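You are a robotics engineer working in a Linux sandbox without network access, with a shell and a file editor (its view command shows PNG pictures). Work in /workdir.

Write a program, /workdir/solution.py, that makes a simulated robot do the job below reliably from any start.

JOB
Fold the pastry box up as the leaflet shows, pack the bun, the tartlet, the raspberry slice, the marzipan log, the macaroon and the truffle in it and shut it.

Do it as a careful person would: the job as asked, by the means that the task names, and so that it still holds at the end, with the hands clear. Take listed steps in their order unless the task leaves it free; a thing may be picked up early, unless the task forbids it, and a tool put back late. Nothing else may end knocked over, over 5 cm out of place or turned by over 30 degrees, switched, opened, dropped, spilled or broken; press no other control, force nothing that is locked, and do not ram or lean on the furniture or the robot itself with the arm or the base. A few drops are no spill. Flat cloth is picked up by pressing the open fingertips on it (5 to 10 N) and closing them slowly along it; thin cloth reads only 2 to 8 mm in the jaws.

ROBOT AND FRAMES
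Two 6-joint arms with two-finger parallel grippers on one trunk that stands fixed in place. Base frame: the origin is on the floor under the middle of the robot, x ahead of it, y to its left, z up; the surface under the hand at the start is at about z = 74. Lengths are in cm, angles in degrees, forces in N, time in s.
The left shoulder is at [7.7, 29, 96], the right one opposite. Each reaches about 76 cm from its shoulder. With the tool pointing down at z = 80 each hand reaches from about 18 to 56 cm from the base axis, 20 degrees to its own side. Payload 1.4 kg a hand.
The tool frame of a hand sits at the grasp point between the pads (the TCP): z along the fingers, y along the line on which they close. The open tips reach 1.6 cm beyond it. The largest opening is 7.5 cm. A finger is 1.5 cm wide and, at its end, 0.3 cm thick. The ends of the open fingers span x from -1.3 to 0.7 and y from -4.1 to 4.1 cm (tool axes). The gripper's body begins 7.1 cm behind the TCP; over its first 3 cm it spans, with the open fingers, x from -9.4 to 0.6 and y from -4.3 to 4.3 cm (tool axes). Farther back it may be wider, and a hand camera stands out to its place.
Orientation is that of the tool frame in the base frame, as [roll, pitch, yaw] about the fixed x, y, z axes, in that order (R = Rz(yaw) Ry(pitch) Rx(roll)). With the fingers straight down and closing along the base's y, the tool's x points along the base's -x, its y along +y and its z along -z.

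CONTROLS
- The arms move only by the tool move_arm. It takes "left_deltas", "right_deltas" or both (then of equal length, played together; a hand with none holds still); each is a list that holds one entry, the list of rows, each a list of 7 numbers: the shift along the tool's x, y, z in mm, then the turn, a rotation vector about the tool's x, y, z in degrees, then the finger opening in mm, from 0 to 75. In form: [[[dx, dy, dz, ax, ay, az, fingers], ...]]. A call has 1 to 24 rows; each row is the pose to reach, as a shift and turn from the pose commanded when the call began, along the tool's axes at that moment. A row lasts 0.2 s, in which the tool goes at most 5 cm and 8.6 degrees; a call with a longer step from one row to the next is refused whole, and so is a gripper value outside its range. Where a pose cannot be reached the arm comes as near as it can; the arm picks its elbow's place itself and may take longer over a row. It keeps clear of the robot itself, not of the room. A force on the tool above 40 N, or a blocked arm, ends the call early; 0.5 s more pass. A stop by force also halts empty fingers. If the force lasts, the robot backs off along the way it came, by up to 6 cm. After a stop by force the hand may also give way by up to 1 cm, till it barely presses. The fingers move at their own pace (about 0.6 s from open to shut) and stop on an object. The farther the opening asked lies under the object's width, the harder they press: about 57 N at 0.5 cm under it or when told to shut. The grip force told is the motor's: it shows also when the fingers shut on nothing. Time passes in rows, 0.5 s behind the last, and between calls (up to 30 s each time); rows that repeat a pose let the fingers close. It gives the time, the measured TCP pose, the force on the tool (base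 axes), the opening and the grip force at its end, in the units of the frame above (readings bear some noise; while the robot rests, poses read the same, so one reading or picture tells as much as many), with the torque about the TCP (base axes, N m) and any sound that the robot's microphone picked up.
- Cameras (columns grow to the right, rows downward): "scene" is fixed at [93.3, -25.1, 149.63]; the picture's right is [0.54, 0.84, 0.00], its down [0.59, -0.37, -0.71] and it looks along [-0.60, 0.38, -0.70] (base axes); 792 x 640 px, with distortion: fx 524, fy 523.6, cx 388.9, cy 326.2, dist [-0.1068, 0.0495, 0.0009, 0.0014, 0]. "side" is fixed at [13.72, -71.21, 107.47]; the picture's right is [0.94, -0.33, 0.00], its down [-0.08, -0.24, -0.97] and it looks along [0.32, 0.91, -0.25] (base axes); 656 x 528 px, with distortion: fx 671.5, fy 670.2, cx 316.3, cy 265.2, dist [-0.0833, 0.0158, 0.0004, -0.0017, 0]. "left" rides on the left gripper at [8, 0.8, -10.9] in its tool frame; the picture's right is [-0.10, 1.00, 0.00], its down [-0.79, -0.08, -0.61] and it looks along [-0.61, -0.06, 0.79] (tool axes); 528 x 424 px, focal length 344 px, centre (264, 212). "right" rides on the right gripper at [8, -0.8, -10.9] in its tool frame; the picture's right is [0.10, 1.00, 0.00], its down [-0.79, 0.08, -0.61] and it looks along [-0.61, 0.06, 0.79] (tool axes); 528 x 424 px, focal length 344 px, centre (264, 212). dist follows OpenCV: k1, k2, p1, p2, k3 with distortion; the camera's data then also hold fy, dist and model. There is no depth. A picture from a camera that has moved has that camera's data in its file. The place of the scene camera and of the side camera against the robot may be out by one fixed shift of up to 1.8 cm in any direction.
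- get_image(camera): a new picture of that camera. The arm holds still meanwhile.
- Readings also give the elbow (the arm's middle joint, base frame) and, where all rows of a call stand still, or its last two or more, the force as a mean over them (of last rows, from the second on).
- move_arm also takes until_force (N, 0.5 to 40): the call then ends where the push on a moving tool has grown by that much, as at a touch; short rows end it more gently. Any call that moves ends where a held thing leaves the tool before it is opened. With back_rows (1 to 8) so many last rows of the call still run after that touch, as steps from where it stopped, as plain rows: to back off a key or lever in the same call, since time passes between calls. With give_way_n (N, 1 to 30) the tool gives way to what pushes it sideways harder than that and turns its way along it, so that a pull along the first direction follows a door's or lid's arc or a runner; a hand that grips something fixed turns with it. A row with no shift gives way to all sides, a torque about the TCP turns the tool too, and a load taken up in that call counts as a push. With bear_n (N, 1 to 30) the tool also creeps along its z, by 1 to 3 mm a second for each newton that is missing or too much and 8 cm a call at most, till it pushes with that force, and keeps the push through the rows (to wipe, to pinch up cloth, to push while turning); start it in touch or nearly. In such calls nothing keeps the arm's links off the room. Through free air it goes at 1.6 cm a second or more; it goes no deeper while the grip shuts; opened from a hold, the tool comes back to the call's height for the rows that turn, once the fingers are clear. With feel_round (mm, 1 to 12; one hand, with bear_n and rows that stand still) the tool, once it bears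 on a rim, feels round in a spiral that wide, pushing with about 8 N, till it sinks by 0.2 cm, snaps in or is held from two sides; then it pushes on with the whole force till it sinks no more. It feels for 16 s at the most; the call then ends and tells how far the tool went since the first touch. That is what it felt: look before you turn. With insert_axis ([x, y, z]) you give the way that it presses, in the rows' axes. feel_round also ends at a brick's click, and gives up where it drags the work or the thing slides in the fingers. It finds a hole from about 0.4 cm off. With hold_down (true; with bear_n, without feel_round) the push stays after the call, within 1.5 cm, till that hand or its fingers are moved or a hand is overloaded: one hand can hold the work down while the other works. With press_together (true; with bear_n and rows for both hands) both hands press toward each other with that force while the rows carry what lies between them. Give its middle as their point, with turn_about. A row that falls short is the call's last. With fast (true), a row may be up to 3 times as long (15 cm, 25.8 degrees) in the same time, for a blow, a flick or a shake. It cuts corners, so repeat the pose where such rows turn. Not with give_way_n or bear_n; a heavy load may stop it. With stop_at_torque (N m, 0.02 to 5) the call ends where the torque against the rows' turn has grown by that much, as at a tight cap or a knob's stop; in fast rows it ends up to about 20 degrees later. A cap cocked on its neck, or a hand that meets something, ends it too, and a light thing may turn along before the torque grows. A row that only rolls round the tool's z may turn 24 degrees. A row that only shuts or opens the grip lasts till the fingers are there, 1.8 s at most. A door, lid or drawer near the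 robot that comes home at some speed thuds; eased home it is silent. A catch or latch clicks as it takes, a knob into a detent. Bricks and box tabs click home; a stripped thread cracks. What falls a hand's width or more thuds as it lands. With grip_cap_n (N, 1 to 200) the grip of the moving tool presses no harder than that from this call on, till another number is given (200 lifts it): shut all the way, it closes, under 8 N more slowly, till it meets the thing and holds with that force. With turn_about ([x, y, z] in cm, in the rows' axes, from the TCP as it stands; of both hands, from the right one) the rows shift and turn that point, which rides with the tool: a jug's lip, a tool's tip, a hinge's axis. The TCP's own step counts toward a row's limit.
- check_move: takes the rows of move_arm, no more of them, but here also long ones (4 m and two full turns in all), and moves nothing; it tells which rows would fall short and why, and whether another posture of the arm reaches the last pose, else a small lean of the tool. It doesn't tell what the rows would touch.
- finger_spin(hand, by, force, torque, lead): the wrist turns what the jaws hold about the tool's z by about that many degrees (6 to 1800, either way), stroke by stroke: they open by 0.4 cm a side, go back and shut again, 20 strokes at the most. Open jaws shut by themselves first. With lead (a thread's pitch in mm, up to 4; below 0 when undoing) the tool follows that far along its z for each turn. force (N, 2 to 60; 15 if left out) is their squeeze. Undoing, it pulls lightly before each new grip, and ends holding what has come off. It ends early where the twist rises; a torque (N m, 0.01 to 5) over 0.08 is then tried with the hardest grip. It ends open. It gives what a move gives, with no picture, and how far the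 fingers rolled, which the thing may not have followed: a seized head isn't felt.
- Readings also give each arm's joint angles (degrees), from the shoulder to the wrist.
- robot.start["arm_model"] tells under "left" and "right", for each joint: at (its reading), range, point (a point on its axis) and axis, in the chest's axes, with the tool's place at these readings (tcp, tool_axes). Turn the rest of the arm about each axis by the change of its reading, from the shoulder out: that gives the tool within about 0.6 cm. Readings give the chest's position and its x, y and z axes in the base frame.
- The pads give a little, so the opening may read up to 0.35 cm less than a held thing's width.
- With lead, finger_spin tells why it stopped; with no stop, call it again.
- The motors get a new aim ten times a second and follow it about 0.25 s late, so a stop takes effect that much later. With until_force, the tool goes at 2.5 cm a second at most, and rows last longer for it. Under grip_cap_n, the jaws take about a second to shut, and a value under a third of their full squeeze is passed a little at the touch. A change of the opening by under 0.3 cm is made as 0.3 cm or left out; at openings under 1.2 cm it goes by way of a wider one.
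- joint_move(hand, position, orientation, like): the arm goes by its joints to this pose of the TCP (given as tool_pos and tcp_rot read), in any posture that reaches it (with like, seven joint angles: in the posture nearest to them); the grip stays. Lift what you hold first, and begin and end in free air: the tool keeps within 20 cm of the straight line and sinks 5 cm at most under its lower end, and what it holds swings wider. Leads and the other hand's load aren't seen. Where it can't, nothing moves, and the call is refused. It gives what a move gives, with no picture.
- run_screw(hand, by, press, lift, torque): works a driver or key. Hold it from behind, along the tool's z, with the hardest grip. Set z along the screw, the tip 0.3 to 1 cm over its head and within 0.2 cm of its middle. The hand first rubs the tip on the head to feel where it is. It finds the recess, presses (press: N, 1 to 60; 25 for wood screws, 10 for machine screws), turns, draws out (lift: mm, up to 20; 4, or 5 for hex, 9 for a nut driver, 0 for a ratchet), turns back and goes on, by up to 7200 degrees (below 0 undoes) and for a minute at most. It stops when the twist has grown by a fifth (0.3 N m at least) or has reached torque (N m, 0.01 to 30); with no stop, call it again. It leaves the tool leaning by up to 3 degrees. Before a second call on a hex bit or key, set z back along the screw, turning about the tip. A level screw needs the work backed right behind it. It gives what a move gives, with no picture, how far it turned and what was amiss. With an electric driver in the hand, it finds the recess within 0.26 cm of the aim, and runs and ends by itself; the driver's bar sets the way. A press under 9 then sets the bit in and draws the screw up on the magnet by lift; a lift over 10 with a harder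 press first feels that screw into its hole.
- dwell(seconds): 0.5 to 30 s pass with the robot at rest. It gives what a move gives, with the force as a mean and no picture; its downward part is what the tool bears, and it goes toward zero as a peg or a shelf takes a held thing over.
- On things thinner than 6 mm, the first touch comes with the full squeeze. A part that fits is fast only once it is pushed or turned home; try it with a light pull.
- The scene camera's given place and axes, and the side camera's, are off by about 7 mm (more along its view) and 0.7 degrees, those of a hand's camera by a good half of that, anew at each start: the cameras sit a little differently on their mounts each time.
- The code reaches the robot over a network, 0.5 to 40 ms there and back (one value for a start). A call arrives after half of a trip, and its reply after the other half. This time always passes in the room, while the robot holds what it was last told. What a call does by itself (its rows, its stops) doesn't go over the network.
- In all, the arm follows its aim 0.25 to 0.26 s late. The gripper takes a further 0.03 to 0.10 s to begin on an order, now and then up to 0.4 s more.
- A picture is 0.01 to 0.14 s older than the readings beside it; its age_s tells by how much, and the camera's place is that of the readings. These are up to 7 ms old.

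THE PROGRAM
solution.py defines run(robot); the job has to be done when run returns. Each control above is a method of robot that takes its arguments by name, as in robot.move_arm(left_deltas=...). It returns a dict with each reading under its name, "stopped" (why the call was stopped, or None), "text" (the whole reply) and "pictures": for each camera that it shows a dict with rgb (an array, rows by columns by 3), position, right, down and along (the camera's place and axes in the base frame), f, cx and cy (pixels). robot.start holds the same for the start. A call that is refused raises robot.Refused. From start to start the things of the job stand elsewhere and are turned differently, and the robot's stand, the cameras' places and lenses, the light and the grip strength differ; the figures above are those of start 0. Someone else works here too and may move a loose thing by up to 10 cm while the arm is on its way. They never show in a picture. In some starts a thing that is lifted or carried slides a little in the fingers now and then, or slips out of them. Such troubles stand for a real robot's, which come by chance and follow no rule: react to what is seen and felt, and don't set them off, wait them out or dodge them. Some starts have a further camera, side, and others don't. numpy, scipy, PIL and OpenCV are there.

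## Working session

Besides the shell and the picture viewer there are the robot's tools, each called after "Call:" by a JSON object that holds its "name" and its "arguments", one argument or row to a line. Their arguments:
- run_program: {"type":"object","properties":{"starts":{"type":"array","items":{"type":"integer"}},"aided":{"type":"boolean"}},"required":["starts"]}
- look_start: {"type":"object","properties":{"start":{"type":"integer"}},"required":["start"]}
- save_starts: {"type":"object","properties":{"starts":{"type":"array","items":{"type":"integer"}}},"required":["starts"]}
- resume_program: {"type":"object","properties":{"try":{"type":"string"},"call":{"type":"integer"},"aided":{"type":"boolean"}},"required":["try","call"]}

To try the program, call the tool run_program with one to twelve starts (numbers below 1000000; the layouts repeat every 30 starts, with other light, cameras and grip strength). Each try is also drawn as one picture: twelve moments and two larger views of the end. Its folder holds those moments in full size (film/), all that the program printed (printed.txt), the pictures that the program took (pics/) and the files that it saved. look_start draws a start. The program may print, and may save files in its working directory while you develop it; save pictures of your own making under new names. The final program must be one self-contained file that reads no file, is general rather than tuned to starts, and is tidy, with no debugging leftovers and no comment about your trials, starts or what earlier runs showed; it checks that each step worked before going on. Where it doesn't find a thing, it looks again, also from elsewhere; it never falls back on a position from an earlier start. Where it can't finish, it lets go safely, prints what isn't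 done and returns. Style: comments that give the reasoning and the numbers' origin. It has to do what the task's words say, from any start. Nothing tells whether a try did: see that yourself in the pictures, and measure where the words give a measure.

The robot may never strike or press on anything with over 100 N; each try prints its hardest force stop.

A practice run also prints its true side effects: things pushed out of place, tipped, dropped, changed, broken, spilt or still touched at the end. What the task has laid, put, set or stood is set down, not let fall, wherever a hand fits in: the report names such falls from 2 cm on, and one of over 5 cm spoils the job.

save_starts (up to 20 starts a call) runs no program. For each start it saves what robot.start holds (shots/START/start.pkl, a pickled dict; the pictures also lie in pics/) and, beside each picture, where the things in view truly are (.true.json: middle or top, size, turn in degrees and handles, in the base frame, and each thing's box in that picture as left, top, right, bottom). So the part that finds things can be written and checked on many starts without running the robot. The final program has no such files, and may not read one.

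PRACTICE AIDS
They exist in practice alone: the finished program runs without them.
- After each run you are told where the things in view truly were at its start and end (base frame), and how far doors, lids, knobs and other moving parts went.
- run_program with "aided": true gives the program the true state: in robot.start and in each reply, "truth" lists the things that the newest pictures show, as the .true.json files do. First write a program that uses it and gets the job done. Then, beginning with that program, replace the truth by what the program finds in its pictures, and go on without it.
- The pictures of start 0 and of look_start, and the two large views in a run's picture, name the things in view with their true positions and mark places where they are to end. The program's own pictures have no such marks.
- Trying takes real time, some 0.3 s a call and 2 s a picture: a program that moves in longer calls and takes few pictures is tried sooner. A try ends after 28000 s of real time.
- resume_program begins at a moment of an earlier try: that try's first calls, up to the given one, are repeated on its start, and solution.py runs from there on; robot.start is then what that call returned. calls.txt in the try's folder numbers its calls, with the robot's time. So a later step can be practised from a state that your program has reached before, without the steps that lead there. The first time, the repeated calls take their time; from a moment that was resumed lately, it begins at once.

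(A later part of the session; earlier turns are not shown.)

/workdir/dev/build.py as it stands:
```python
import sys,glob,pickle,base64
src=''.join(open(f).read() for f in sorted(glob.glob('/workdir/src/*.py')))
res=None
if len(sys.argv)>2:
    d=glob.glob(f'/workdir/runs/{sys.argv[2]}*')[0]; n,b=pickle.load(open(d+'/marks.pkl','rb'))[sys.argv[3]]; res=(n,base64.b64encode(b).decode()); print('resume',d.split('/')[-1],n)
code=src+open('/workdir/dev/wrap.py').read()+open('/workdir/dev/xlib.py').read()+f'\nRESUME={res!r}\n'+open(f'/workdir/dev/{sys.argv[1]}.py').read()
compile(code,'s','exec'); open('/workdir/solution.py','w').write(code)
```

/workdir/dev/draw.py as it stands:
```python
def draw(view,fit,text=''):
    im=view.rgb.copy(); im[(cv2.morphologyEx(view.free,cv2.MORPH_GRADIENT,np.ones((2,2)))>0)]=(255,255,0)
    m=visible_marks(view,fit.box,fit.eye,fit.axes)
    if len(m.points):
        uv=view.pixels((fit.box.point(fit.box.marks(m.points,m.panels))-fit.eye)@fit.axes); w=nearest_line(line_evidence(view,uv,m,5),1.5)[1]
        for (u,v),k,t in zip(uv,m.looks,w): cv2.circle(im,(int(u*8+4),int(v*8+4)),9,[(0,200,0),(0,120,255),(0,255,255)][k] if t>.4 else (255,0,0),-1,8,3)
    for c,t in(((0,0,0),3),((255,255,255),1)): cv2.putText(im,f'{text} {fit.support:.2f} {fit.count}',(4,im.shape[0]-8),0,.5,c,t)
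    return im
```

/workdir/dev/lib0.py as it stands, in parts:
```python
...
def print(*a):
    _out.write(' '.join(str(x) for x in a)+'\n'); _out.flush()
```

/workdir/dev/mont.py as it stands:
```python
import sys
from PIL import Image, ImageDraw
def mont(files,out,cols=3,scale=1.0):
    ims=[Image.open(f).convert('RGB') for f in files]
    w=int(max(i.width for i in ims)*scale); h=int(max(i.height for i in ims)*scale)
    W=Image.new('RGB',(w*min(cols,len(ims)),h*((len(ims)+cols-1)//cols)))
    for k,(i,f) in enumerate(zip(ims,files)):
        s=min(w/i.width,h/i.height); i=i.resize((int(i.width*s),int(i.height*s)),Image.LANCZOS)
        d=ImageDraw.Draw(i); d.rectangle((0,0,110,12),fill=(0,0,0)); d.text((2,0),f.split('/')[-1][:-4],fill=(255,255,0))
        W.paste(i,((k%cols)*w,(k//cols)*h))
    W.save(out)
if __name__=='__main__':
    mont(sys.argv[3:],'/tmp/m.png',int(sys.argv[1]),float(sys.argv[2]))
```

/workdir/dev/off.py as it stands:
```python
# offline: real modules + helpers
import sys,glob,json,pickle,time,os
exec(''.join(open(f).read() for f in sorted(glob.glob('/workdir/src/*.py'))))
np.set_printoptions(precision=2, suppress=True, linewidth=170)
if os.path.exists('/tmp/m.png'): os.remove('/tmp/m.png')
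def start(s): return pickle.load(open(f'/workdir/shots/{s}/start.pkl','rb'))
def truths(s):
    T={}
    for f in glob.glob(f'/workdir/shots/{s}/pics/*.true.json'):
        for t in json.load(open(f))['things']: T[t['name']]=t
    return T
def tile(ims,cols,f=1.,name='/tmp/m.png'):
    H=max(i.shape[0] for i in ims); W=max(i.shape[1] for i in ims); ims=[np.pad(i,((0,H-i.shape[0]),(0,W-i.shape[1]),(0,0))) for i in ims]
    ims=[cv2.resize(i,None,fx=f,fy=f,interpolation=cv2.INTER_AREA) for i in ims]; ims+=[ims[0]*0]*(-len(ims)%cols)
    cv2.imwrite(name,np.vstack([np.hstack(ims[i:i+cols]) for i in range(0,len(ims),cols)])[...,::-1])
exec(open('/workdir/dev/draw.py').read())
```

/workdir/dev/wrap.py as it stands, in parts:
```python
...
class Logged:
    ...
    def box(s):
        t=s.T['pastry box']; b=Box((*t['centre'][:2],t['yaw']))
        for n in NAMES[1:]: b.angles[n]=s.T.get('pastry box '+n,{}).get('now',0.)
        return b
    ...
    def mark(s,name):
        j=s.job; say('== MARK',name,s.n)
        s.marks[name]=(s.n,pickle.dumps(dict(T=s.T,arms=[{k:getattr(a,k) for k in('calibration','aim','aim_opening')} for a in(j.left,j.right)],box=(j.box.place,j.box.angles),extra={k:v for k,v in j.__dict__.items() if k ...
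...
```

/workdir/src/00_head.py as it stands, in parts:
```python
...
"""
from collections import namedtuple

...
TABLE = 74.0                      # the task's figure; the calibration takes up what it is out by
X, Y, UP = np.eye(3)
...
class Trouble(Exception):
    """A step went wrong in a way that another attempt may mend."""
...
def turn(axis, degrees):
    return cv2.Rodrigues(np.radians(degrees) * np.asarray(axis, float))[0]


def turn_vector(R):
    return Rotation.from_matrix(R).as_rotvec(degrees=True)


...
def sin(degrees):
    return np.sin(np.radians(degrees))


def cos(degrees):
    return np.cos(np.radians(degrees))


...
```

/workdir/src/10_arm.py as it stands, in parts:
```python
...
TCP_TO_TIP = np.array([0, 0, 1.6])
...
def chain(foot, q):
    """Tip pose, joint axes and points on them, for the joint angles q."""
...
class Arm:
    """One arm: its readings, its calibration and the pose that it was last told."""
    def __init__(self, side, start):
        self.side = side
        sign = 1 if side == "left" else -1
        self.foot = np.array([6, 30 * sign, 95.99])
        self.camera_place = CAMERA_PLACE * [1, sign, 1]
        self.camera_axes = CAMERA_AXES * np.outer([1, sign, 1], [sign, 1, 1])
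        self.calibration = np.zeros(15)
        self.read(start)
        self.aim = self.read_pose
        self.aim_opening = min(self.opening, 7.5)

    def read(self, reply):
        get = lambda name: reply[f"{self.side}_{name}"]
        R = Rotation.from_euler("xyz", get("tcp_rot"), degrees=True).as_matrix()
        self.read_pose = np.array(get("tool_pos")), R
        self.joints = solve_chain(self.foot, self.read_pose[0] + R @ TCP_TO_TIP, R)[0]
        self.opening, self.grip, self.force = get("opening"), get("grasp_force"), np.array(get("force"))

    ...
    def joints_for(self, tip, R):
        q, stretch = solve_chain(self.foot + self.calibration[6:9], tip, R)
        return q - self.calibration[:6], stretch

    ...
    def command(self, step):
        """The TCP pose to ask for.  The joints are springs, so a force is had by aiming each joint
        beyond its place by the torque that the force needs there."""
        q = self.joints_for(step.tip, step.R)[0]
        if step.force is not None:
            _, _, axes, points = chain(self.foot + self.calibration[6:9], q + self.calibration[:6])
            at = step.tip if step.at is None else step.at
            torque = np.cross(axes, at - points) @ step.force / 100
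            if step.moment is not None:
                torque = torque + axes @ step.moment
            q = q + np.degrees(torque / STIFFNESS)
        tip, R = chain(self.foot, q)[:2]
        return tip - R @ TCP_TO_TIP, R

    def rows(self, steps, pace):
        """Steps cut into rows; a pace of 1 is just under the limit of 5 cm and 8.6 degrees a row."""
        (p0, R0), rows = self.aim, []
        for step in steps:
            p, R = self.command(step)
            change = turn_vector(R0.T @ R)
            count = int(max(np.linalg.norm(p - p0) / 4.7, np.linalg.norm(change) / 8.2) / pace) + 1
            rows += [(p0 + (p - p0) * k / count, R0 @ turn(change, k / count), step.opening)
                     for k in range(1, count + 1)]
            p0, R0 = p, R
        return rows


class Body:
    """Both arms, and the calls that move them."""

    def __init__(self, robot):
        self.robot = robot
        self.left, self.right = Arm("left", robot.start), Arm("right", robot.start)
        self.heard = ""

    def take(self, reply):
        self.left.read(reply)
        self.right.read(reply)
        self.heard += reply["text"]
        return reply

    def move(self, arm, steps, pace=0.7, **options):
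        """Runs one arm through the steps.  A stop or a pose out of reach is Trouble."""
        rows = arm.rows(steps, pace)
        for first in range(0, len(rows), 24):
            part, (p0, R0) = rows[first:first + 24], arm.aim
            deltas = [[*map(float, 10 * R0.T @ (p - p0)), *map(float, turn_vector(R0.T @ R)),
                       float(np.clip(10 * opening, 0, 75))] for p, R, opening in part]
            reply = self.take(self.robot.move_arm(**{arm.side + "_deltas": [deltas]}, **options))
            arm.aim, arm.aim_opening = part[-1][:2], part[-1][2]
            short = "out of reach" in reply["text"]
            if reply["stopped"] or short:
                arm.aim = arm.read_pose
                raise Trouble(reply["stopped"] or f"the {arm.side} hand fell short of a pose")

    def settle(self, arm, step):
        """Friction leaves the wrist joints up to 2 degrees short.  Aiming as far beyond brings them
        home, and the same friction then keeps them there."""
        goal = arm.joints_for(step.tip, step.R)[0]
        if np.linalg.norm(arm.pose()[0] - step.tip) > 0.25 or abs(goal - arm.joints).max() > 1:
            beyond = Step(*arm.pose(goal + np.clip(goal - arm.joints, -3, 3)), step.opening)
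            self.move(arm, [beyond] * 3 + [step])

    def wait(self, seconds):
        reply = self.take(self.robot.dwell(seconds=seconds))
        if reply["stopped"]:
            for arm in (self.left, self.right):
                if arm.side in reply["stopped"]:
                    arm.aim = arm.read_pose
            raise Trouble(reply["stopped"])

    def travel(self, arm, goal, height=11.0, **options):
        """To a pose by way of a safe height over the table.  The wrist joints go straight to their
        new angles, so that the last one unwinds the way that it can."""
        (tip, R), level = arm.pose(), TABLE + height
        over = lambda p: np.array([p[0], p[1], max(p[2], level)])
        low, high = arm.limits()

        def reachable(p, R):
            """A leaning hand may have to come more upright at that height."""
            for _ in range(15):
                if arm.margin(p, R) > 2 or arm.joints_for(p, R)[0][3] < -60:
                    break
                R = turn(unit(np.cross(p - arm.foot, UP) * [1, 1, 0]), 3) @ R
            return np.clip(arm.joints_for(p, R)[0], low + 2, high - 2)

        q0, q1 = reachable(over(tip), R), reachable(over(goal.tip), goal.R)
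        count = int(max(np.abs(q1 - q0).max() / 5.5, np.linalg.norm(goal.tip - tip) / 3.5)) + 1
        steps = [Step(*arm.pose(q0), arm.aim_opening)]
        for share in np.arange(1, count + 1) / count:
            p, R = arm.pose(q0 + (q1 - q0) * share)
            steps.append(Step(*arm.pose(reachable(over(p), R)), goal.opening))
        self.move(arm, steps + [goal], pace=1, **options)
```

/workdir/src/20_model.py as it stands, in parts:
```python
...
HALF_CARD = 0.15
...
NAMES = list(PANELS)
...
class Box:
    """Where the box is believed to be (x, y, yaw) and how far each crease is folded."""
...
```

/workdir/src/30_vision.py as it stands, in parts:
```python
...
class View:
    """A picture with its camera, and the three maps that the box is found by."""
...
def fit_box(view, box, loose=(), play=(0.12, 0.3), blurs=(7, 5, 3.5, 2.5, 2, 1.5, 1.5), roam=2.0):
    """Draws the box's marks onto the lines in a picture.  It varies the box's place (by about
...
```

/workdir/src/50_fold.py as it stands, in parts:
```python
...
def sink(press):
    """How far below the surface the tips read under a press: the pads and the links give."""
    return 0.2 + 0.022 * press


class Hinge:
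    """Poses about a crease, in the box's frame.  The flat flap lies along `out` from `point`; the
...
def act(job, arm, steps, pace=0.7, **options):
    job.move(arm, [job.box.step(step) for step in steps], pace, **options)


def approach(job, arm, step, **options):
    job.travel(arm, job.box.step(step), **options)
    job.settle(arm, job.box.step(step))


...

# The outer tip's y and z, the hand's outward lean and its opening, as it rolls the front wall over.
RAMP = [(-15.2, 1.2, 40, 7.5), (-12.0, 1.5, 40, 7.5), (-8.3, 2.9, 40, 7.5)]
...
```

```bash
cd /workdir && cat >> dev/off.py <<'E'
def load(run): return pickle.load(open(glob.glob(f'/workdir/runs/{run}*')[0]+'/log.pkl','rb'))
def tbox(T):
    t=T['pastry box']; b=Box((*t['centre'][:2],t['yaw']))
    for n in NAMES[1:]: b.angles[n]=T.get('pastry box '+n,{}).get('now',0.)
    return b
def views(run,cal=None):
    "yield n,camera,view,true box,arm"
    log=load(run); s=int(glob.glob(f'/workdir/runs/{run}*')[0].split('start')[-1])%30; st=start(s); A={h:Arm(h,st) for h in('left','right')}
    for n,name,k,rep,state,T in log:
        if name=='get_image':
            c=k['camera']; arm=A.get(c)
            if arm: arm.calibration=(state['cal'] if cal is None else log[cal][4]['cal'])[c=='right']
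            yield n,c,View(rep['pictures'][c],arm),(tbox(T) if 'pastry box' in T else None),arm
        elif 'left_tool_pos' in rep:
            for a in A.values(): a.read(rep)
E
python - <<'E'
exec(open('/workdir/dev/off.py').read())
ims=[]
for n,c,v,b,arm in views('034',-1):
    if c=='right':
        f=fit_box(v,b,play=(.8,2),roam=.01); ims.append(draw(v,f,str(n))); print(n,f.eye-v.eye,turn_vector(f.axes@v.axes.T))
tile(ims,3)
E
```

```text
232 [ 0.15  0.14 -0.39] [0.53 0.51 0.18]
234 [-0.03  0.07 -0.02] [-0.22 -0.19 -0.12]
236 [-0.14  0.2   0.07] [-0.86 -0.34 -1.42]
239 [ 0.16 -0.08  0.14] [0.73 0.95 0.53]
241 [ 0.43 -0.48 -0.1 ] [1.33 0.42 0.13]
243 [-0.17 -0.06 -0.14] [-0.1  -0.51  0.5 ]
```

View /tmp/m.png

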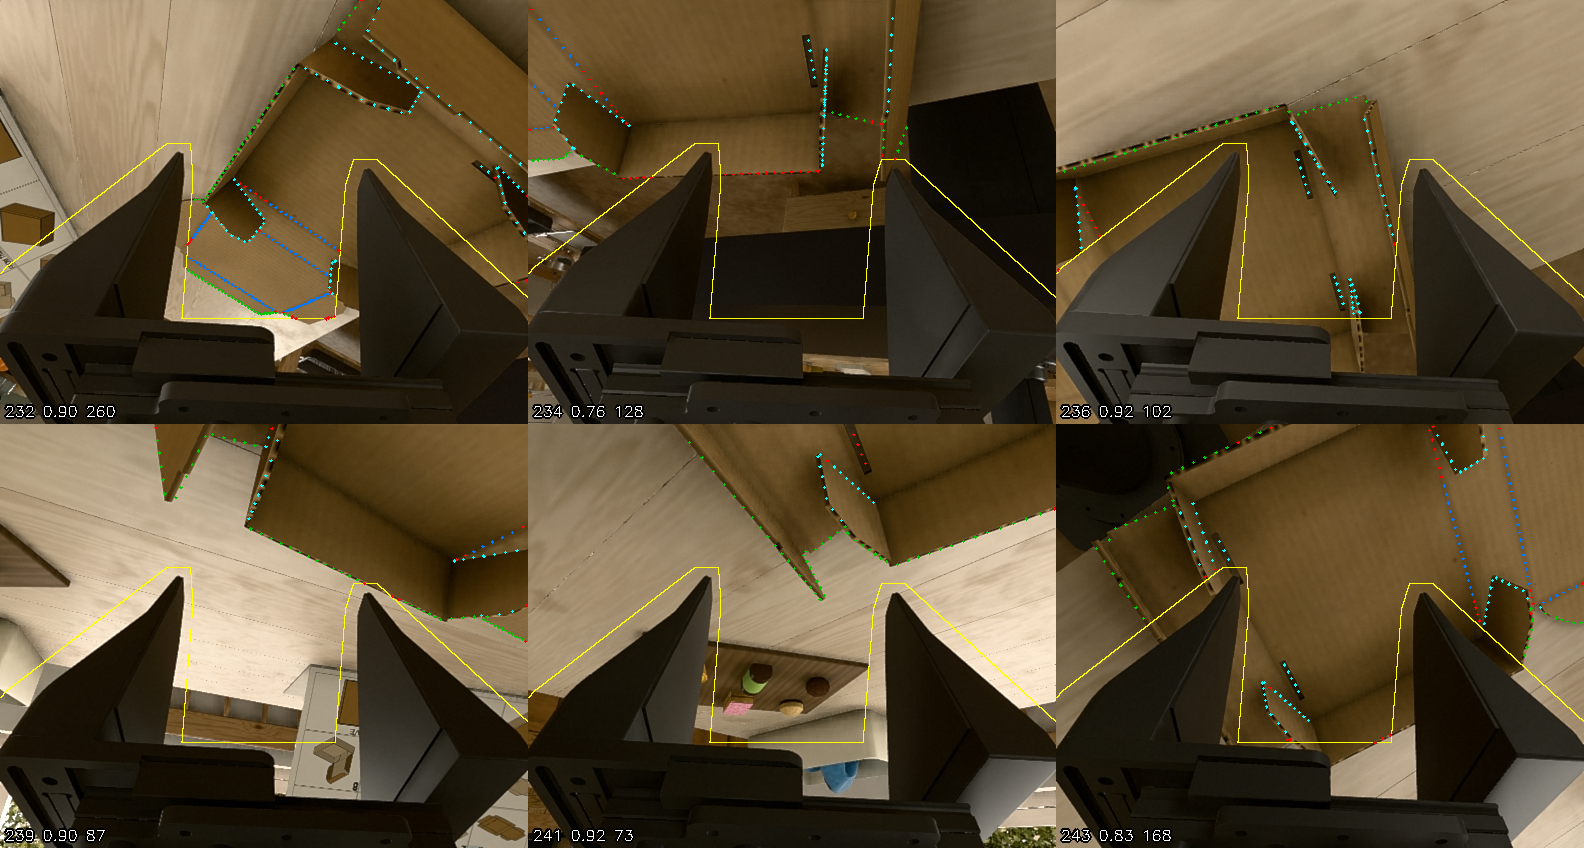

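```bash
cd /workdir && python - <<'E'
s=open('src/10_arm.py').read()
s=s.replace('''        self.calibration = np.zeros(15)
''','''        self.calibration = np.zeros(15)
        self.beyond = np.zeros(6)                         # what each joint is aimed past its place, against a load
''')
s=s.replace('''        tip, R = chain(self.foot, q)[:2]
        return tip - R @ TCP_TO_TIP, R''','''        tip, R = chain(self.foot, q + self.beyond)[:2]
        return tip - R @ TCP_TO_TIP, R''')
s=s.replace('''    def wait(self, seconds):''','''    def insist(self, arm, step, within=0.25, tries=4):
        """Aims ever further beyond a pose till the hand is there in spite of its load, and keeps that aim."""
        for _ in range(tries):
            if np.linalg.norm(arm.pose()[0] - step.tip) < within:
                return True
            arm.beyond += 0.8 * np.clip(arm.joints_for(step.tip, step.R)[0] - arm.joints, -3, 3)
            self.move(arm, [step] * 2, 0.3)
        return False

    def wait(self, seconds):''')
s=s.replace('''        (tip, R), level = arm.pose(), TABLE + height
''','''        (tip, R), level = arm.pose(), TABLE + height
        arm.beyond = np.zeros(6)
''')
open('src/10_arm.py','w').write(s)
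s=open('src/50_fold.py').read()
s=s[:s.index("# The outer tip's y and z")]
s+='''# The outer tip's y and z, the hand's outward lean, its opening, and its push inward and down, as it
# rolls the front wall over.
RAMP = [(-15.2, 1.4, 40, 7.5, 0, 0), (-12.5, 1.8, 40, 7.5, 2, -2), (-10.6, 3.3, 38, 7.5, 4, -2), (-8.3, 3.9, 30, 7.5, 6, 0)]
TUCK = [(-8.3, 3.9, 30, 3.9, 5, 0), (-8.3, 3.3, 20, 3.6, 3, 4), (-8.3, 2.8, 12, 3.0, 0, 5), (-8.3, 2.3, 4, 2.0, 0, 6),
        (-8.3, 1.9, 0, 1.0, 0, 8)]


def scoop_step(flip, y, z, lean, opening, inward=0.0, down=0.0):
    step = Hinge((0, 0, 0), -Y, flip).step(-y, z, -lean, opening, 1, 0, 0)
    return step._replace(force=inward * Y - down * UP)


def hold_step(z, press=0.0):
    return Hinge((-2, 0, 0), -Y, -1).step(-2, z, 25, 0, 0, press)


def scoop(job, flip):
    left, right = job.left, job.right
    pose = lambda *a: scoop_step(flip, *a)
    between = lambda a, b: [pose(*p) for p in np.linspace(a, b, 6)[1:]]
    approach(job, left, hold_step(2))
    act(job, left, [hold_step(0.2), hold_step(HALF_CARD - sink(12), 12)], 0.3)
    y, z, lean, opening = RAMP[0][:4]
    approach(job, right, pose(y - 3 * sin(lean), z + 3 * cos(lean), lean, opening))
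    act(job, right, [pose(*p) for p in RAMP], 0.15)
    job.insist(right, job.box.step(pose(*RAMP[-1])))
    act(job, right, between(RAMP[-1], TUCK[0]), 0.3)
    act(job, right, between(TUCK[0], TUCK[1]), 0.3)
    act(job, left, [hold_step(2), hold_step(10)._replace(tip=np.array([-2, 10, 12]))])
    right.beyond = np.zeros(6)
    for a, b in zip(TUCK[1:], TUCK[2:]):
        act(job, right, between(a, b), 0.3)
    last = pose(*TUCK[-1])
    act(job, right, [last._replace(opening=0)] * 6)
    job.wait(3)
    act(job, right, [last._replace(opening=2.2, force=None)] * 3 + [last._replace(tip=last.tip + 6 * UP, opening=2.5, force=None)], 0.4)
'''
open('src/50_fold.py','w').write(s)
E
cat > dev/x3.py <<'E'
def main(job):
    L=job.left; R=job.right; r=job.robot; 
    scoop(job,-1); r.get_image(camera='right'); r.mark('scooped')
    r.get_image(camera='scene')
E
python dev/build.py x3 034 rcal
```

```text
resume 034_start13 244
```

Call:
{"name": "resume_program", "arguments": {
  "try": "034_start13",
  "call": 244,
  "aided": true
}}

```text
start 13: the program ran to its end; ended at 628 s after 20 calls; force stops 0; side effects: gift inner is still touched; picture: runs/035_start13/film.png
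truly, at the start (base frame, cm): pastry box middle [45.7, 24.9, 74.1], turned -1.0 degrees; bun middle [53.2, -25.6, 75.8], turned 120.0 degrees; pastry box inside top [45.7, 25.0, 74.3], turned -1.0 degrees; tartlet middle [48.4, -17.3, 75.6], turned 120.0 degrees; raspberry slice middle [60.6, -21.3, 75.7], turned 120.0 degrees; marzipan log middle [55.7, -13.0, 75.9], turned 120.0 degrees; macaroon middle [67.9, -17.0, 75.9], turned 120.0 degrees; truffle middle [63.1, -8.7, 75.9], turned 120.0 degrees; pastry box left front ear middle [33.9, 14.4, 74.1], turned to -0.0 degrees (shut 90.0, open 0.0); pastry box inner wall middle [45.3, 8.9, 74.1], turned to -0.0 degrees (shut 90.0, open 0.0); pastry box wall top middle [45.3, 11.5, 74.1], turned to -0.0 degrees (shut 90.0, open 0.0); pastry box front wall middle [45.4, 14.3, 74.1], turned to -0.0 degrees (shut 90.0, open 0.0); pastry box left side middle [34.1, 25.2, 74.1], turned to 0.0 degrees (shut 90.0, open 0.0); pastry box right front ear middle [57.0, 13.8, 74.1], turned to -0.0 degrees (shut 90.0, open 0.0); pastry box left back ear middle [34.4, 35.7, 74.1], turned to 0.0 degrees (shut 90.0, open 0.0); pastry box right side middle [57.2, 24.6, 74.1], turned to 0.0 degrees (shut 90.0, open 0.0)
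truly, at the end (base frame, cm): pastry box middle [34.7, 20.8, 74.1], turned -10.0 degrees; bun middle [53.2, -25.6, 75.8], turned 120.0 degrees; pastry box inside top [34.7, 21.0, 74.3], turned -10.0 degrees; tartlet middle [48.4, -17.3, 75.6], turned 120.0 degrees; raspberry slice middle [60.6, -21.3, 75.7], turned 120.0 degrees; marzipan log middle [55.7, -13.0, 75.9], turned 120.0 degrees; macaroon middle [67.9, -17.0, 75.9], turned 120.0 degrees; truffle middle [63.1, -8.7, 75.9], turned 120.0 degrees; pastry box inner wall middle [33.0, 11.4, 80.1], turned to 80.2 degrees (shut 90.0, open 0.0); pastry box wall top middle [32.8, 9.7, 78.3], turned to 6.7 degrees (shut 90.0, open 0.0); pastry box front wall middle [33.0, 11.3, 76.1], turned to 52.9 degrees (shut 90.0, open 0.0); pastry box right front ear middle [39.8, 11.6, 76.9], turned to 81.9 degrees (shut 90.0, open 0.0); pastry box left front ear middle [26.6, 13.9, 77.0], turned to 81.6 degrees (shut 90.0, open 0.0); pastry box left back ear middle [29.3, 30.1, 77.0], turned to 80.9 degrees (shut 90.0, open 0.0); pastry box back wall middle [36.5, 31.2, 74.1], turned to -0.0 degrees (shut 90.0, open 0.0); pastry box right back ear middle [43.0, 28.1, 76.9], turned to 72.6 degrees (shut 90.0, open 0.0)
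truly, parts that move: pastry box left front ear turns from 90 (shut) to 0 (open) degrees: -0 at the start, -0 to 99.4 on the way, 81.6 at the end; pastry box inner wall turns from 90 (shut) to 0 (open) degrees: -0 at the start, -0 to 128.2 on the way, 80.2 at the end; pastry box wall top turns from 90 (shut) to 0 (open) degrees: -0 at the start, -0 to 12.4 on the way, 6.7 at the end; pastry box front wall turns from 90 (shut) to 0 (open) degrees: -0 at the start, -0 to 92.2 on the way, 52.9 at the end; pastry box left side turns from 90 (shut) to 0 (open) degrees: 0 at the start, 0 to 89.3 on the way, 85.6 at the end; pastry box right front ear turns from 90 (shut) to 0 (open) degrees: -0 at the start, -0 to 99.3 on the way, 81.9 at the end; pastry box left back ear turns from 90 (shut) to 0 (open) degrees: 0 at the start, 0 to 81.3 on the way, 80.9 at the end; pastry box right side turns from 90 (shut) to 0 (open) degrees: 0 at the start, 0 to 85.6 on the way, 85.6 at the end
```

```bash
cd /workdir && cat runs/035*/out.txt; python dev/mont.py 2 0.8 $(ls runs/035*/pics/*.png | tail -2)
```

```text
245 l -2.2,2.0,2.08 z0,-26 o0.00 g44 f1,0,3 F=23 T=6 I=79 rS=79 rFE=75 rBE=73 lS=80 lFE=82 lBE=81 @34.5,19.4,-9.0 t0
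246 l -2.3,2.2,-0.34 z-0,-25 o0.00 g44 f-2,1,16
247 r 0.4,-14.1,6.19 z0,40 o7.50 g0 f0,-1,2
248 r 0.2,-14.3,6.03 z0,40 o7.50 g0 f1,3,-2
249 r 0.5,-4.8,6.31 z1,32 o7.50 g0 f-1,-10,1 F=92 T=6 I=76 rFE=98 lS=78 lFE=99
250 r 0.5,-4.7,6.27 z1,31 o7.50 g0 f-0,-8,2
251 r 0.4,-4.7,6.24 z1,31 o7.50 g0 f0,-8,2
252 r 0.4,-4.7,6.22 z1,31 o7.50 g0 f-0,-7,4
253 r 0.4,-4.7,6.15 z1,31 o7.50 g0 f-0,-8,3
254 r -0.0,-6.3,4.97 z-0,30 o3.94 g3 f4,-1,4 T=4 I=80 rFE=99 lFE=99
255 r -0.1,-6.4,4.70 z-1,21 o3.66 g4 f-3,-10,9 T=6 I=84
256 l -2.3,9.5,11.50 z-0,-26 o0.00 g45 f-2,-3,-1 rS=78
257 r 0.1,-6.7,4.65 z-0,16 o3.22 g12 f-1,-2,9 T=4 I=90 rS=80 lS=80 lFE=99 @34.9,20.3,-9.0 t0
258 r 0.1,-7.0,4.80 z-0,8 o2.29 g15 f-2,-5,13 I=95 rS=81 rFE=98 lS=81 lFE=98
259 r 0.2,-7.6,4.62 z-1,4 o1.08 g8 f-3,-7,14 F=90 T=10 I=118 rS=84 rFE=90 lS=84 lFE=90
260 r 0.2,-7.6,4.63 z-1,4 o0.87 g52 f-0,-3,15 I=123
261 r 0.2,-7.7,4.60 z-1,4 o0.78 g46 f-1,-4,15 I=128 rS=86 lS=86
262 r -0.0,-9.2,7.77 z-0,0 o2.48 g0 f3,3,-1 F=53 T=7 I=80 rFE=82 lFE=82 @34.7,20.8,-10.0 t0
== MARK scooped 263
```

```bash
cd /workdir && python - <<'E'
s=open('src/50_fold.py').read()
a=s.index("RAMP = "); b=s.index("def scoop_step")
s=s[:a]+'''RAMP = [(-15.2, 1.4, 40, 7.5, 0, 0), (-12.5, 1.6, 40, 7.5, 2, -2), (-10.4, 2.5, 40, 7.5, 4, -1), (-8.3, 3.1, 38, 7.5, 6, 0)]
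TUCK = [(-8.3, 3.1, 38, 4.2, 5, 1), (-8.3, 2.9, 28, 3.4, 3, 6), (-8.3, 2.6, 17, 3.0, 0, 9), (-8.3, 2.3, 7, 2.4, 0, 10),
        (-8.3, 1.9, 2, 1.8, 0, 10), (-8.3, 1.6, 0, 1.2, 0, 10)]


'''+s[b:]
a=s.index("    job.insist(right, job.box.step(pose(*RAMP[-1])))"); b=s.index("    last = pose(*TUCK[-1])")
s=s[:a]+'''    act(job, right, between(RAMP[-1], TUCK[0]), 0.3)
    act(job, right, between(TUCK[0], TUCK[1]), 0.3)
    act(job, left, [hold_step(2), hold_step(10)._replace(tip=np.array([-2, 10, 12]))])
    for a, b in zip(TUCK[1:], TUCK[2:]):
        job.insist(right, job.box.step(pose(*a)), 0.35, 3)
        act(job, right, between(a, b), 0.3)
    job.insist(right, job.box.step(pose(*b)), 0.35, 3)
'''+s[b:]
s=s.replace("    job.wait(3)\n    act(job, right, [last._replace(opening=2.2","    job.wait(3)\n    right.beyond = np.zeros(6)\n    act(job, right, [last._replace(opening=2.2")
open('src/50_fold.py','w').write(s)
E
python dev/build.py x3 034 rcal
```

```text
resume 034_start13 244
```

Call:
{"name": "resume_program", "arguments": {
  "try": "034_start13",
  "call": 244,
  "aided": true
}}

```text
start 13: the program ran to its end; ended at 623 s after 18 calls; force stops 0; side effects: gift front is still touched; gift inner is still touched; picture: runs/036_start13/film.png
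truly, at the start (base frame, cm): pastry box middle [45.7, 24.9, 74.1], turned -1.0 degrees; bun middle [53.2, -25.6, 75.8], turned 120.0 degrees; pastry box inside top [45.7, 25.0, 74.3], turned -1.0 degrees; tartlet middle [48.4, -17.3, 75.6], turned 120.0 degrees; raspberry slice middle [60.6, -21.3, 75.7], turned 120.0 degrees; marzipan log middle [55.7, -13.0, 75.9], turned 120.0 degrees; macaroon middle [67.9, -17.0, 75.9], turned 120.0 degrees; truffle middle [63.1, -8.7, 75.9], turned 120.0 degrees; pastry box left front ear middle [33.9, 14.4, 74.1], turned to -0.0 degrees (shut 90.0, open 0.0); pastry box inner wall middle [45.3, 8.9, 74.1], turned to -0.0 degrees (shut 90.0, open 0.0); pastry box wall top middle [45.3, 11.5, 74.1], turned to -0.0 degrees (shut 90.0, open 0.0); pastry box front wall middle [45.4, 14.3, 74.1], turned to -0.0 degrees (shut 90.0, open 0.0); pastry box left side middle [34.1, 25.2, 74.1], turned to 0.0 degrees (shut 90.0, open 0.0); pastry box right front ear middle [57.0, 13.8, 74.1], turned to -0.0 degrees (shut 90.0, open 0.0); pastry box left back ear middle [34.4, 35.7, 74.1], turned to 0.0 degrees (shut 90.0, open 0.0); pastry box right side middle [57.2, 24.6, 74.1], turned to 0.0 degrees (shut 90.0, open 0.0)
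truly, at the end (base frame, cm): pastry box middle [34.6, 20.6, 74.2], turned -9.0 degrees; bun middle [53.2, -25.6, 75.8], turned 120.0 degrees; pastry box inside top [34.7, 20.8, 74.3], turned -9.0 degrees; tartlet middle [48.4, -17.3, 75.6], turned 120.0 degrees; raspberry slice middle [60.6, -21.3, 75.7], turned 120.0 degrees; marzipan log middle [55.7, -13.0, 75.9], turned 120.0 degrees; macaroon middle [67.9, -17.0, 75.9], turned 120.0 degrees; truffle middle [63.1, -8.7, 75.9], turned 120.0 degrees; pastry box wall top middle [33.3, 12.6, 79.3], turned to 21.4 degrees (shut 90.0, open 0.0); pastry box inner wall middle [33.6, 14.2, 77.8], turned to 120.4 degrees (shut 90.0, open 0.0); pastry box front wall middle [33.3, 12.5, 76.6], turned to 89.7 degrees (shut 90.0, open 0.0); pastry box right front ear middle [39.7, 11.8, 76.8], turned to 89.6 degrees (shut 90.0, open 0.0); pastry box left front ear middle [27.0, 13.9, 76.8], turned to 89.6 degrees (shut 90.0, open 0.0); pastry box left back ear middle [29.4, 29.8, 76.8], turned to 80.9 degrees (shut 90.0, open 0.0); pastry box right side middle [43.8, 19.1, 76.6], turned to 85.5 degrees (shut 90.0, open 0.0); pastry box left side middle [25.4, 22.1, 76.6], turned to 85.5 degrees (shut 90.0, open 0.0)
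truly, parts that move: pastry box left front ear turns from 90 (shut) to 0 (open) degrees: -0 at the start, -0 to 95.6 on the way, 89.6 at the end; pastry box inner wall turns from 90 (shut) to 0 (open) degrees: -0 at the start, -0 to 120.4 on the way, 120.4 at the end; pastry box wall top turns from 90 (shut) to 0 (open) degrees: -0 at the start, -0 to 21.4 on the way, 21.4 at the end; pastry box front wall turns from 90 (shut) to 0 (open) degrees: -0 at the start, -0 to 91.5 on the way, 89.7 at the end; pastry box left side turns from 90 (shut) to 0 (open) degrees: 0 at the start, 0 to 85.5 on the way, 85.5 at the end; pastry box right front ear turns from 90 (shut) to 0 (open) degrees: -0 at the start, -0 to 95.7 on the way, 89.6 at the end; pastry box left back ear turns from 90 (shut) to 0 (open) degrees: 0 at the start, 0 to 81 on the way, 80.9 at the end; pastry box right side turns from 90 (shut) to 0 (open) degrees: 0 at the start, 0 to 85.5 on the way, 85.5 at the end
```

```bash
cd /workdir && cat runs/036*/out.txt; python dev/mont.py 2 0.8 $(ls runs/036*/pics/*.png | tail -2)
```

```text
245 l -2.2,2.0,2.08 z0,-26 o0.00 g44 f1,0,3 F=23 T=6 I=79 rS=79 rFE=75 rBE=73 lS=80 lFE=82 lBE=81 @34.5,19.4,-9.0 t0
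246 l -2.3,2.2,-0.34 z-0,-25 o0.00 g44 f-2,1,16
247 r 0.4,-14.1,6.19 z0,40 o7.50 g0 f0,-1,2
248 r 0.2,-14.3,6.03 z0,40 o7.50 g0 f1,3,-3
249 r 0.3,-5.7,5.19 z1,38 o7.50 g0 f-3,-14,2 F=79 rFE=86 lS=78 lFE=87
250 r 0.3,-6.4,4.47 z0,38 o4.03 g4 f2,-3,1 F=92 T=6 I=84 rFE=96 lFE=96
251 r 0.4,-6.8,4.23 z0,29 o3.29 g7 f4,-1,7 F=91 I=94 rFE=91 lS=80 lFE=93
252 l -2.3,9.5,11.14 z-0,-26 o0.00 g44 f-1,-2,-2 I=96 rFE=90 lFE=91 @34.5,19.7,-9.0 t0
253 r 0.3,-6.9,4.08 z0,29 o3.22 g2 f2,-2,8 F=90 T=7 I=97
254 r 0.3,-6.9,3.97 z1,29 o3.22 g2 f0,-4,6 I=98 rS=80 rFE=91 lS=81
255 r 0.2,-6.9,3.73 z1,29 o3.53 g1 f0,-2,4 T=9 I=100 rFE=90 lFE=90
256 r 0.1,-7.5,3.47 z0,19 o3.10 g2 f0,-1,10 T=13 I=107 rS=82 lS=82 @34.7,20.7,-9.0 t0
257 r 0.1,-7.5,3.38 z0,18 o3.10 g2 f0,1,10 T=14 I=109
258 r 0.1,-7.7,3.24 z0,18 o3.13 g2 f-1,-1,10 T=15 I=111 rS=83 lS=83
259 r 0.1,-7.8,3.16 z0,18 o3.13 g2 f0,0,10 I=113
260 r 0.2,-7.5,2.84 z0,8 o2.51 g12 f-1,-0,12 T=19 I=118 rS=84 lS=84 @34.6,20.3,-9.0 t0
261 r 0.2,-7.5,2.72 z1,8 o2.45 g7 f2,4,12 T=20 I=120
   NOTE 262 ['stopped in row 2 (right hand): the held thing left the tool; the commanded pose is now the measured one']
262 r 0.4,-7.2,3.10 z1,10 o2.39 g5 f0,1,-0 T=21 I=120 rS=86 lS=86 @34.6,20.6,-9.0 t0
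Traceback (most recent call last):
  File "solution.py", line 917, in run
    try: main(job)
         ~~~~^^^^^
  File "solution.py", line 955, in main
    scoop(job,-1); r.get_image(camera='right'); r.mark('scooped')
    ~~~~~^^^^^^^^
  File "solution.py", line 849, in scoop
    job.insist(right, job.box.step(pose(*a)), 0.35, 3)
    ~~~~~~~~~~^^^^^^^^^^^^^^^^^^^^^^^^^^^^^^^^^^^^^^^^
  File "solution.py", line 248, in insist
    self.move(arm, [step] * 2, 0.3)
    ~~~~~~~~~^^^^^^^^^^^^^^^^^^^^^^
  File "solution.py", line 232, in move
    raise Trouble(reply["stopped"] or f"the {arm.side} hand fell short of a pose")
<run_path>.Trouble: stopped in row 2 (right hand): the held thing left the tool; the commanded pose is now the measured one

ls: cannot access 'runs/036*/pics/*.png': No such file or directory
Traceback (most recent call last):
  File "/workdir/dev/mont.py", line 13, in <module>
    mont(sys.argv[3:],'/tmp/m.png',int(sys.argv[1]),float(sys.argv[2]))
    ~~~~^^^^^^^^^^^^^^^^^^^^^^^^^^^^^^^^^^^^^^^^^^^^^^^^^^^^^^^^^^^^^^^
  File "/workdir/dev/mont.py", line 5, in mont
    w=int(max(i.width for i in ims)*scale); h=int(max(i.height for i in ims)*scale)
          ~~~^^^^^^^^^^^^^^^^^^^^^^
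ValueError: max() iterable argument is empty
```

```bash
cd /workdir && python - <<'E'
s=open('src/10_arm.py').read()
old=s[s.index("    def move(self, arm, steps"):s.index("    def settle(")]
new='''    def move(self, arm, steps, pace=0.7, rubbing=False, **options):
        """Runs one arm through the steps.  A stop or a pose out of reach is Trouble.  Fingers that are
        `rubbing` along card go on where the robot takes that for a slip."""
        rows = arm.rows(steps, pace)
        while rows:
            part, (p0, R0) = rows[:24], arm.aim
            deltas = [[*map(float, 10 * R0.T @ (p - p0)), *map(float, turn_vector(R0.T @ R)),
                       float(np.clip(10 * opening, 0, 75))] for p, R, opening in part]
            reply = self.take(self.robot.move_arm(**{arm.side + "_deltas": [deltas]}, **options))
            arm.aim, arm.aim_opening, rows = part[-1][:2], part[-1][2], rows[24:]
            if reply["stopped"] or "out of reach" in reply["text"]:
                arm.aim = arm.read_pose
                if rubbing and "left the tool" in str(reply["stopped"]):
                    return self.move(arm, steps[-1:] * 2, 0.3, rubbing - 1, **options)
                raise Trouble(reply["stopped"] or f"the {arm.side} hand fell short of a pose")

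'''
s=s.replace(old,new).replace("self.move(arm, [step] * 2, 0.3)\n","self.move(arm, [step] * 2, 0.3, rubbing=3)\n")
open('src/10_arm.py','w').write(s)
s=open('src/50_fold.py').read()
a=s.index("RAMP = "); b=s.index("def scoop_step")
s=s[:a]+'''RAMP = [(-15.2, 1.4, 40, 7.5, 0, 0), (-12.5, 1.6, 40, 7.5, 2, -2), (-10.4, 2.5, 40, 7.5, 4, -1), (-8.3, 3.1, 38, 7.5, 6, 0)]
TUCK = [(-8.3, 3.1, 38, 4.2, 5, 1), (-8.3, 2.9, 28, 3.4, 3, 8), (-8.3, 2.6, 17, 3.0, 0, 13), (-8.3, 2.2, 7, 2.4, 0, 16),
        (-8.3, 1.7, 2, 1.8, 0, 18), (-8.3, 1.4, 0, 1.2, 0, 18)]


'''+s[b:]
s=s.replace('''        job.insist(right, job.box.step(pose(*a)), 0.35, 3)
        act(job, right, between(a, b), 0.3)
    job.insist(right, job.box.step(pose(*b)), 0.35, 3)
''','''        act(job, right, between(a, b), 0.3, rubbing=3)
''').replace("act(job, right, [last._replace(opening=0)] * 6)","act(job, right, [last._replace(opening=0)] * 6, rubbing=3)")
open('src/50_fold.py','w').write(s)
E
python dev/build.py x3 034 rcal
```

```text
resume 034_start13 244
```

Call:
{"name": "resume_program", "arguments": {
  "try": "034_start13",
  "call": 244,
  "aided": true
}}

```text
start 13: the program ran to its end; ended at 610 s after 8 calls; force stops 0; side effects: gift inner is still touched; picture: runs/037_start13/film.png
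truly, at the start (base frame, cm): pastry box middle [45.7, 24.9, 74.1], turned -1.0 degrees; bun middle [53.2, -25.6, 75.8], turned 120.0 degrees; pastry box inside top [45.7, 25.0, 74.3], turned -1.0 degrees; tartlet middle [48.4, -17.3, 75.6], turned 120.0 degrees; raspberry slice middle [60.6, -21.3, 75.7], turned 120.0 degrees; marzipan log middle [55.7, -13.0, 75.9], turned 120.0 degrees; macaroon middle [67.9, -17.0, 75.9], turned 120.0 degrees; truffle middle [63.1, -8.7, 75.9], turned 120.0 degrees; pastry box left front ear middle [33.9, 14.4, 74.1], turned to -0.0 degrees (shut 90.0, open 0.0); pastry box inner wall middle [45.3, 8.9, 74.1], turned to -0.0 degrees (shut 90.0, open 0.0); pastry box wall top middle [45.3, 11.5, 74.1], turned to -0.0 degrees (shut 90.0, open 0.0); pastry box front wall middle [45.4, 14.3, 74.1], turned to -0.0 degrees (shut 90.0, open 0.0); pastry box left side middle [34.1, 25.2, 74.1], turned to 0.0 degrees (shut 90.0, open 0.0); pastry box right front ear middle [57.0, 13.8, 74.1], turned to -0.0 degrees (shut 90.0, open 0.0); pastry box left back ear middle [34.4, 35.7, 74.1], turned to 0.0 degrees (shut 90.0, open 0.0); pastry box right side middle [57.2, 24.6, 74.1], turned to 0.0 degrees (shut 90.0, open 0.0)
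truly, at the end (base frame, cm): pastry box middle [34.6, 20.1, 74.1], turned -9.0 degrees; bun middle [53.2, -25.6, 75.8], turned 120.0 degrees; pastry box inside top [34.6, 20.3, 74.3], turned -9.0 degrees; tartlet middle [48.4, -17.3, 75.6], turned 120.0 degrees; raspberry slice middle [60.6, -21.3, 75.7], turned 120.0 degrees; marzipan log middle [55.7, -13.0, 75.9], turned 120.0 degrees; macaroon middle [67.9, -17.0, 75.9], turned 120.0 degrees; truffle middle [63.1, -8.7, 75.9], turned 120.0 degrees; pastry box wall top middle [33.3, 11.8, 79.3], turned to 8.1 degrees (shut 90.0, open 0.0); pastry box inner wall middle [33.7, 14.1, 79.4], turned to 89.7 degrees (shut 90.0, open 0.0); pastry box front wall middle [33.3, 11.9, 76.6], turned to 86.3 degrees (shut 90.0, open 0.0); pastry box right front ear middle [40.0, 11.3, 77.1], turned to 88.7 degrees (shut 90.0, open 0.0); pastry box left front ear middle [26.7, 13.4, 77.1], turned to 88.7 degrees (shut 90.0, open 0.0); pastry box left back ear middle [28.9, 29.3, 77.0], turned to 81.0 degrees (shut 90.0, open 0.0); pastry box left side middle [25.1, 21.6, 76.5], turned to 79.1 degrees (shut 90.0, open 0.0); pastry box back wall middle [36.2, 30.6, 74.1], turned to -0.0 degrees (shut 90.0, open 0.0)
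truly, parts that move: pastry box left front ear turns from 90 (shut) to 0 (open) degrees: -0 at the start, -0 to 97.3 on the way, 88.7 at the end; pastry box inner wall turns from 90 (shut) to 0 (open) degrees: -0 at the start, -0 to 89.7 on the way, 89.7 at the end; pastry box wall top turns from 90 (shut) to 0 (open) degrees: -0 at the start, -0 to 8.1 on the way, 8.1 at the end; pastry box front wall turns from 90 (shut) to 0 (open) degrees: -0 at the start, -0 to 91.8 on the way, 86.3 at the end; pastry box left side turns from 90 (shut) to 0 (open) degrees: 0 at the start, 0 to 80 on the way, 79.1 at the end; pastry box right front ear turns from 90 (shut) to 0 (open) degrees: -0 at the start, -0 to 96.9 on the way, 88.7 at the end; pastry box left back ear turns from 90 (shut) to 0 (open) degrees: 0 at the start, 0 to 81 on the way, 81 at the end; pastry box right side turns from 90 (shut) to 0 (open) degrees: 0 at the start, 0 to 79.4 on the way, 79.4 at the end
```

```bash
cd /workdir && tail -n +5 runs/037*/out.txt; python dev/mont.py 2 0.8 $(ls runs/037*/pics/*.png | tail -2)
```

```text
249 r -0.0,-14.3,6.10 z-0,40 o7.50 g0 f2,1,0
250 r 0.4,-5.3,5.39 z0,38 o7.50 g0 f-5,-12,1 F=86 I=76 rFE=92 lS=78 lFE=89
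251 r 0.4,-6.4,4.62 z1,38 o4.28 g3 f2,-2,1 F=92 T=5 I=79 rFE=97 lFE=97
   NOTE 252 ['stopped in row 10 (right hand): the held thing left the tool; the commanded pose is now the measured one']
252 r 0.4,-7.2,4.65 z-0,30 o3.38 g0 f0,-1,1 F=86 T=8 I=90 rFE=89 lS=79 lFE=89 @34.6,20.1,-9.0 t0
Traceback (most recent call last):
  File "solution.py", line 917, in run
    try: main(job)
         ~~~~^^^^^
  File "solution.py", line 955, in main
    scoop(job,-1); r.get_image(camera='right'); r.mark('scooped')
    ~~~~~^^^^^^^^
  File "solution.py", line 848, in scoop
    act(job, right, between(TUCK[0], TUCK[1]), 0.3)
    ~~~^^^^^^^^^^^^^^^^^^^^^^^^^^^^^^^^^^^^^^^^^^^^
  File "solution.py", line 716, in act
    job.move(arm, [job.box.step(step) for step in steps], pace, **options)
    ~~~~~~~~^^^^^^^^^^^^^^^^^^^^^^^^^^^^^^^^^^^^^^^^^^^^^^^^^^^^^^^^^^^^^^
  File "solution.py", line 234, in move
    raise Trouble(reply["stopped"] or f"the {arm.side} hand fell short of a pose")
<run_path>.Trouble: stopped in row 10 (right hand): the held thing left the tool; the commanded pose is now the measured one

ls: cannot access 'runs/037*/pics/*.png': No such file or directory
Traceback (most recent call last):
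  File "/workdir/dev/mont.py", line 13, in <module>
    mont(sys.argv[3:],'/tmp/m.png',int(sys.argv[1]),float(sys.argv[2]))
    ~~~~^^^^^^^^^^^^^^^^^^^^^^^^^^^^^^^^^^^^^^^^^^^^^^^^^^^^^^^^^^^^^^^
  File "/workdir/dev/mont.py", line 5, in mont
    w=int(max(i.width for i in ims)*scale); h=int(max(i.height for i in ims)*scale)
          ~~~^^^^^^^^^^^^^^^^^^^^^^
ValueError: max() iterable argument is empty
```

```bash
cd /workdir && python - <<'E'
s=open('src/10_arm.py').read()
old=s[s.index("    def rows(self, steps, pace)"):s.index("class Body")]
new='''    def rows(self, commands, pace):
        """Commands (place, axes, opening) cut into rows; a pace of 1 is just under the limit of 5 cm and
        8.6 degrees a row."""
        (p0, R0), rows = self.aim, []
        for p, R, opening in commands:
            change = turn_vector(R0.T @ R)
            count = int(max(np.linalg.norm(p - p0) / 4.7, np.linalg.norm(change) / 8.2) / pace) + 1
            rows += [(p0 + (p - p0) * k / count, R0 @ turn(change, k / count), opening) for k in range(1, count + 1)]
            p0, R0 = p, R
        return rows


'''
s=s.replace(old,new)
old=s[s.index("    def move(self, arm, steps"):s.index("    def settle(")]
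new='''    def move(self, arm, steps, pace=0.7, carrying=False, **options):
        """Runs one arm through the steps.  A stop or a pose out of reach is Trouble.  The robot also stops
        when card merely slides between the fingers; that counts only while `carrying`."""
        rows, slips = arm.rows([(*arm.command(step), step.opening) for step in steps], pace), 0
        while rows:
            part, (p0, R0) = rows[:24], arm.aim
            deltas = [[*map(float, 10 * R0.T @ (p - p0)), *map(float, turn_vector(R0.T @ R)),
                       float(np.clip(10 * opening, 0, 75))] for p, R, opening in part]
            reply = self.take(self.robot.move_arm(**{arm.side + "_deltas": [deltas]}, **options))
            arm.aim, arm.aim_opening = part[-1][:2], part[-1][2]
            if not reply["stopped"] and "out of reach" not in reply["text"]:
                rows = rows[24:]
                continue
            arm.aim, slips = arm.read_pose, slips + 1
            slipped = re.search(r"in row (\\d+).*left the tool", reply["text"])
            if not slipped or carrying or slips > 4:
                raise Trouble(reply["stopped"] or f"the {arm.side} hand fell short of a pose")
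            rows = arm.rows(rows[int(slipped[1]) - 1:], 1)

'''
s=s.replace(old,new).replace(", rubbing=3","")
open('src/10_arm.py','w').write(s)
s=open('src/50_fold.py').read().replace(", rubbing=3","")
open('src/50_fold.py','w').write(s)
s=open('src/00_head.py').read().replace("from collections import namedtuple","import re\nfrom collections import namedtuple")
open('src/00_head.py','w').write(s)
E
python dev/build.py x3 034 rcal
```

```text
resume 034_start13 244
```

Call:
{"name": "resume_program", "arguments": {
  "try": "034_start13",
  "call": 244,
  "aided": true
}}

```text
start 13: the program ran to its end; ended at 629 s after 19 calls; force stops 0; side effects: gift front is still touched; gift inner is still touched; picture: runs/038_start13/film.png
truly, at the start (base frame, cm): pastry box middle [45.7, 24.9, 74.1], turned -1.0 degrees; bun middle [53.2, -25.6, 75.8], turned 120.0 degrees; pastry box inside top [45.7, 25.0, 74.3], turned -1.0 degrees; tartlet middle [48.4, -17.3, 75.6], turned 120.0 degrees; raspberry slice middle [60.6, -21.3, 75.7], turned 120.0 degrees; marzipan log middle [55.7, -13.0, 75.9], turned 120.0 degrees; macaroon middle [67.9, -17.0, 75.9], turned 120.0 degrees; truffle middle [63.1, -8.7, 75.9], turned 120.0 degrees; pastry box left front ear middle [33.9, 14.4, 74.1], turned to -0.0 degrees (shut 90.0, open 0.0); pastry box inner wall middle [45.3, 8.9, 74.1], turned to -0.0 degrees (shut 90.0, open 0.0); pastry box wall top middle [45.3, 11.5, 74.1], turned to -0.0 degrees (shut 90.0, open 0.0); pastry box front wall middle [45.4, 14.3, 74.1], turned to -0.0 degrees (shut 90.0, open 0.0); pastry box left side middle [34.1, 25.2, 74.1], turned to 0.0 degrees (shut 90.0, open 0.0); pastry box right front ear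 middle [57.0, 13.8, 74.1], turned to -0.0 degrees (shut 90.0, open 0.0); pastry box left back ear middle [34.4, 35.7, 74.1], turned to 0.0 degrees (shut 90.0, open 0.0); pastry box right side middle [57.2, 24.6, 74.1], turned to 0.0 degrees (shut 90.0, open 0.0)
truly, at the end (base frame, cm): pastry box middle [33.9, 17.9, 78.8], turned -10.0 degrees; bun middle [53.2, -25.6, 75.8], turned 120.0 degrees; pastry box inside top [33.9, 18.1, 78.9], turned -10.0 degrees; tartlet middle [48.4, -17.3, 75.6], turned 120.0 degrees; raspberry slice middle [60.6, -21.3, 75.7], turned 120.0 degrees; marzipan log middle [55.7, -13.0, 75.9], turned 120.0 degrees; macaroon middle [67.9, -17.0, 75.9], turned 120.0 degrees; truffle middle [63.1, -8.7, 75.9], turned 120.0 degrees; pastry box front wall middle [32.5, 10.3, 82.3], turned to 89.7 degrees (shut 90.0, open 0.0); pastry box inner wall middle [32.8, 11.6, 82.8], turned to 120.8 degrees (shut 90.0, open 0.0); pastry box wall top middle [32.6, 10.8, 84.9], turned to 36.6 degrees (shut 90.0, open 0.0); pastry box right front ear middle [38.8, 9.5, 82.4], turned to 89.6 degrees (shut 90.0, open 0.0); pastry box left front ear middle [26.3, 11.7, 82.3], turned to 89.6 degrees (shut 90.0, open 0.0); pastry box left back ear middle [28.8, 27.4, 80.1], turned to 80.7 degrees (shut 90.0, open 0.0); pastry box right side middle [43.0, 16.7, 81.2], turned to 87.4 degrees (shut 90.0, open 0.0); pastry box back wall middle [35.7, 28.2, 77.3], turned to -0.7 degrees (shut 90.0, open 0.0)
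truly, parts that move: pastry box left front ear turns from 90 (shut) to 0 (open) degrees: -0 at the start, -0 to 92.9 on the way, 89.6 at the end; pastry box inner wall turns from 90 (shut) to 0 (open) degrees: -0 at the start, -0 to 124.3 on the way, 120.8 at the end; pastry box wall top turns from 90 (shut) to 0 (open) degrees: -0 at the start, -0 to 49 on the way, 36.6 at the end; pastry box front wall turns from 90 (shut) to 0 (open) degrees: -0 at the start, -0 to 91 on the way, 89.7 at the end; pastry box left side turns from 90 (shut) to 0 (open) degrees: 0 at the start, 0 to 87.5 on the way, 87.5 at the end; pastry box right front ear turns from 90 (shut) to 0 (open) degrees: -0 at the start, -0 to 94.8 on the way, 89.6 at the end; pastry box left back ear turns from 90 (shut) to 0 (open) degrees: 0 at the start, 0 to 81 on the way, 80.7 at the end; pastry box right side turns from 90 (shut) to 0 (open) degrees: 0 at the start, 0 to 87.6 on the way, 87.4 at the end
```

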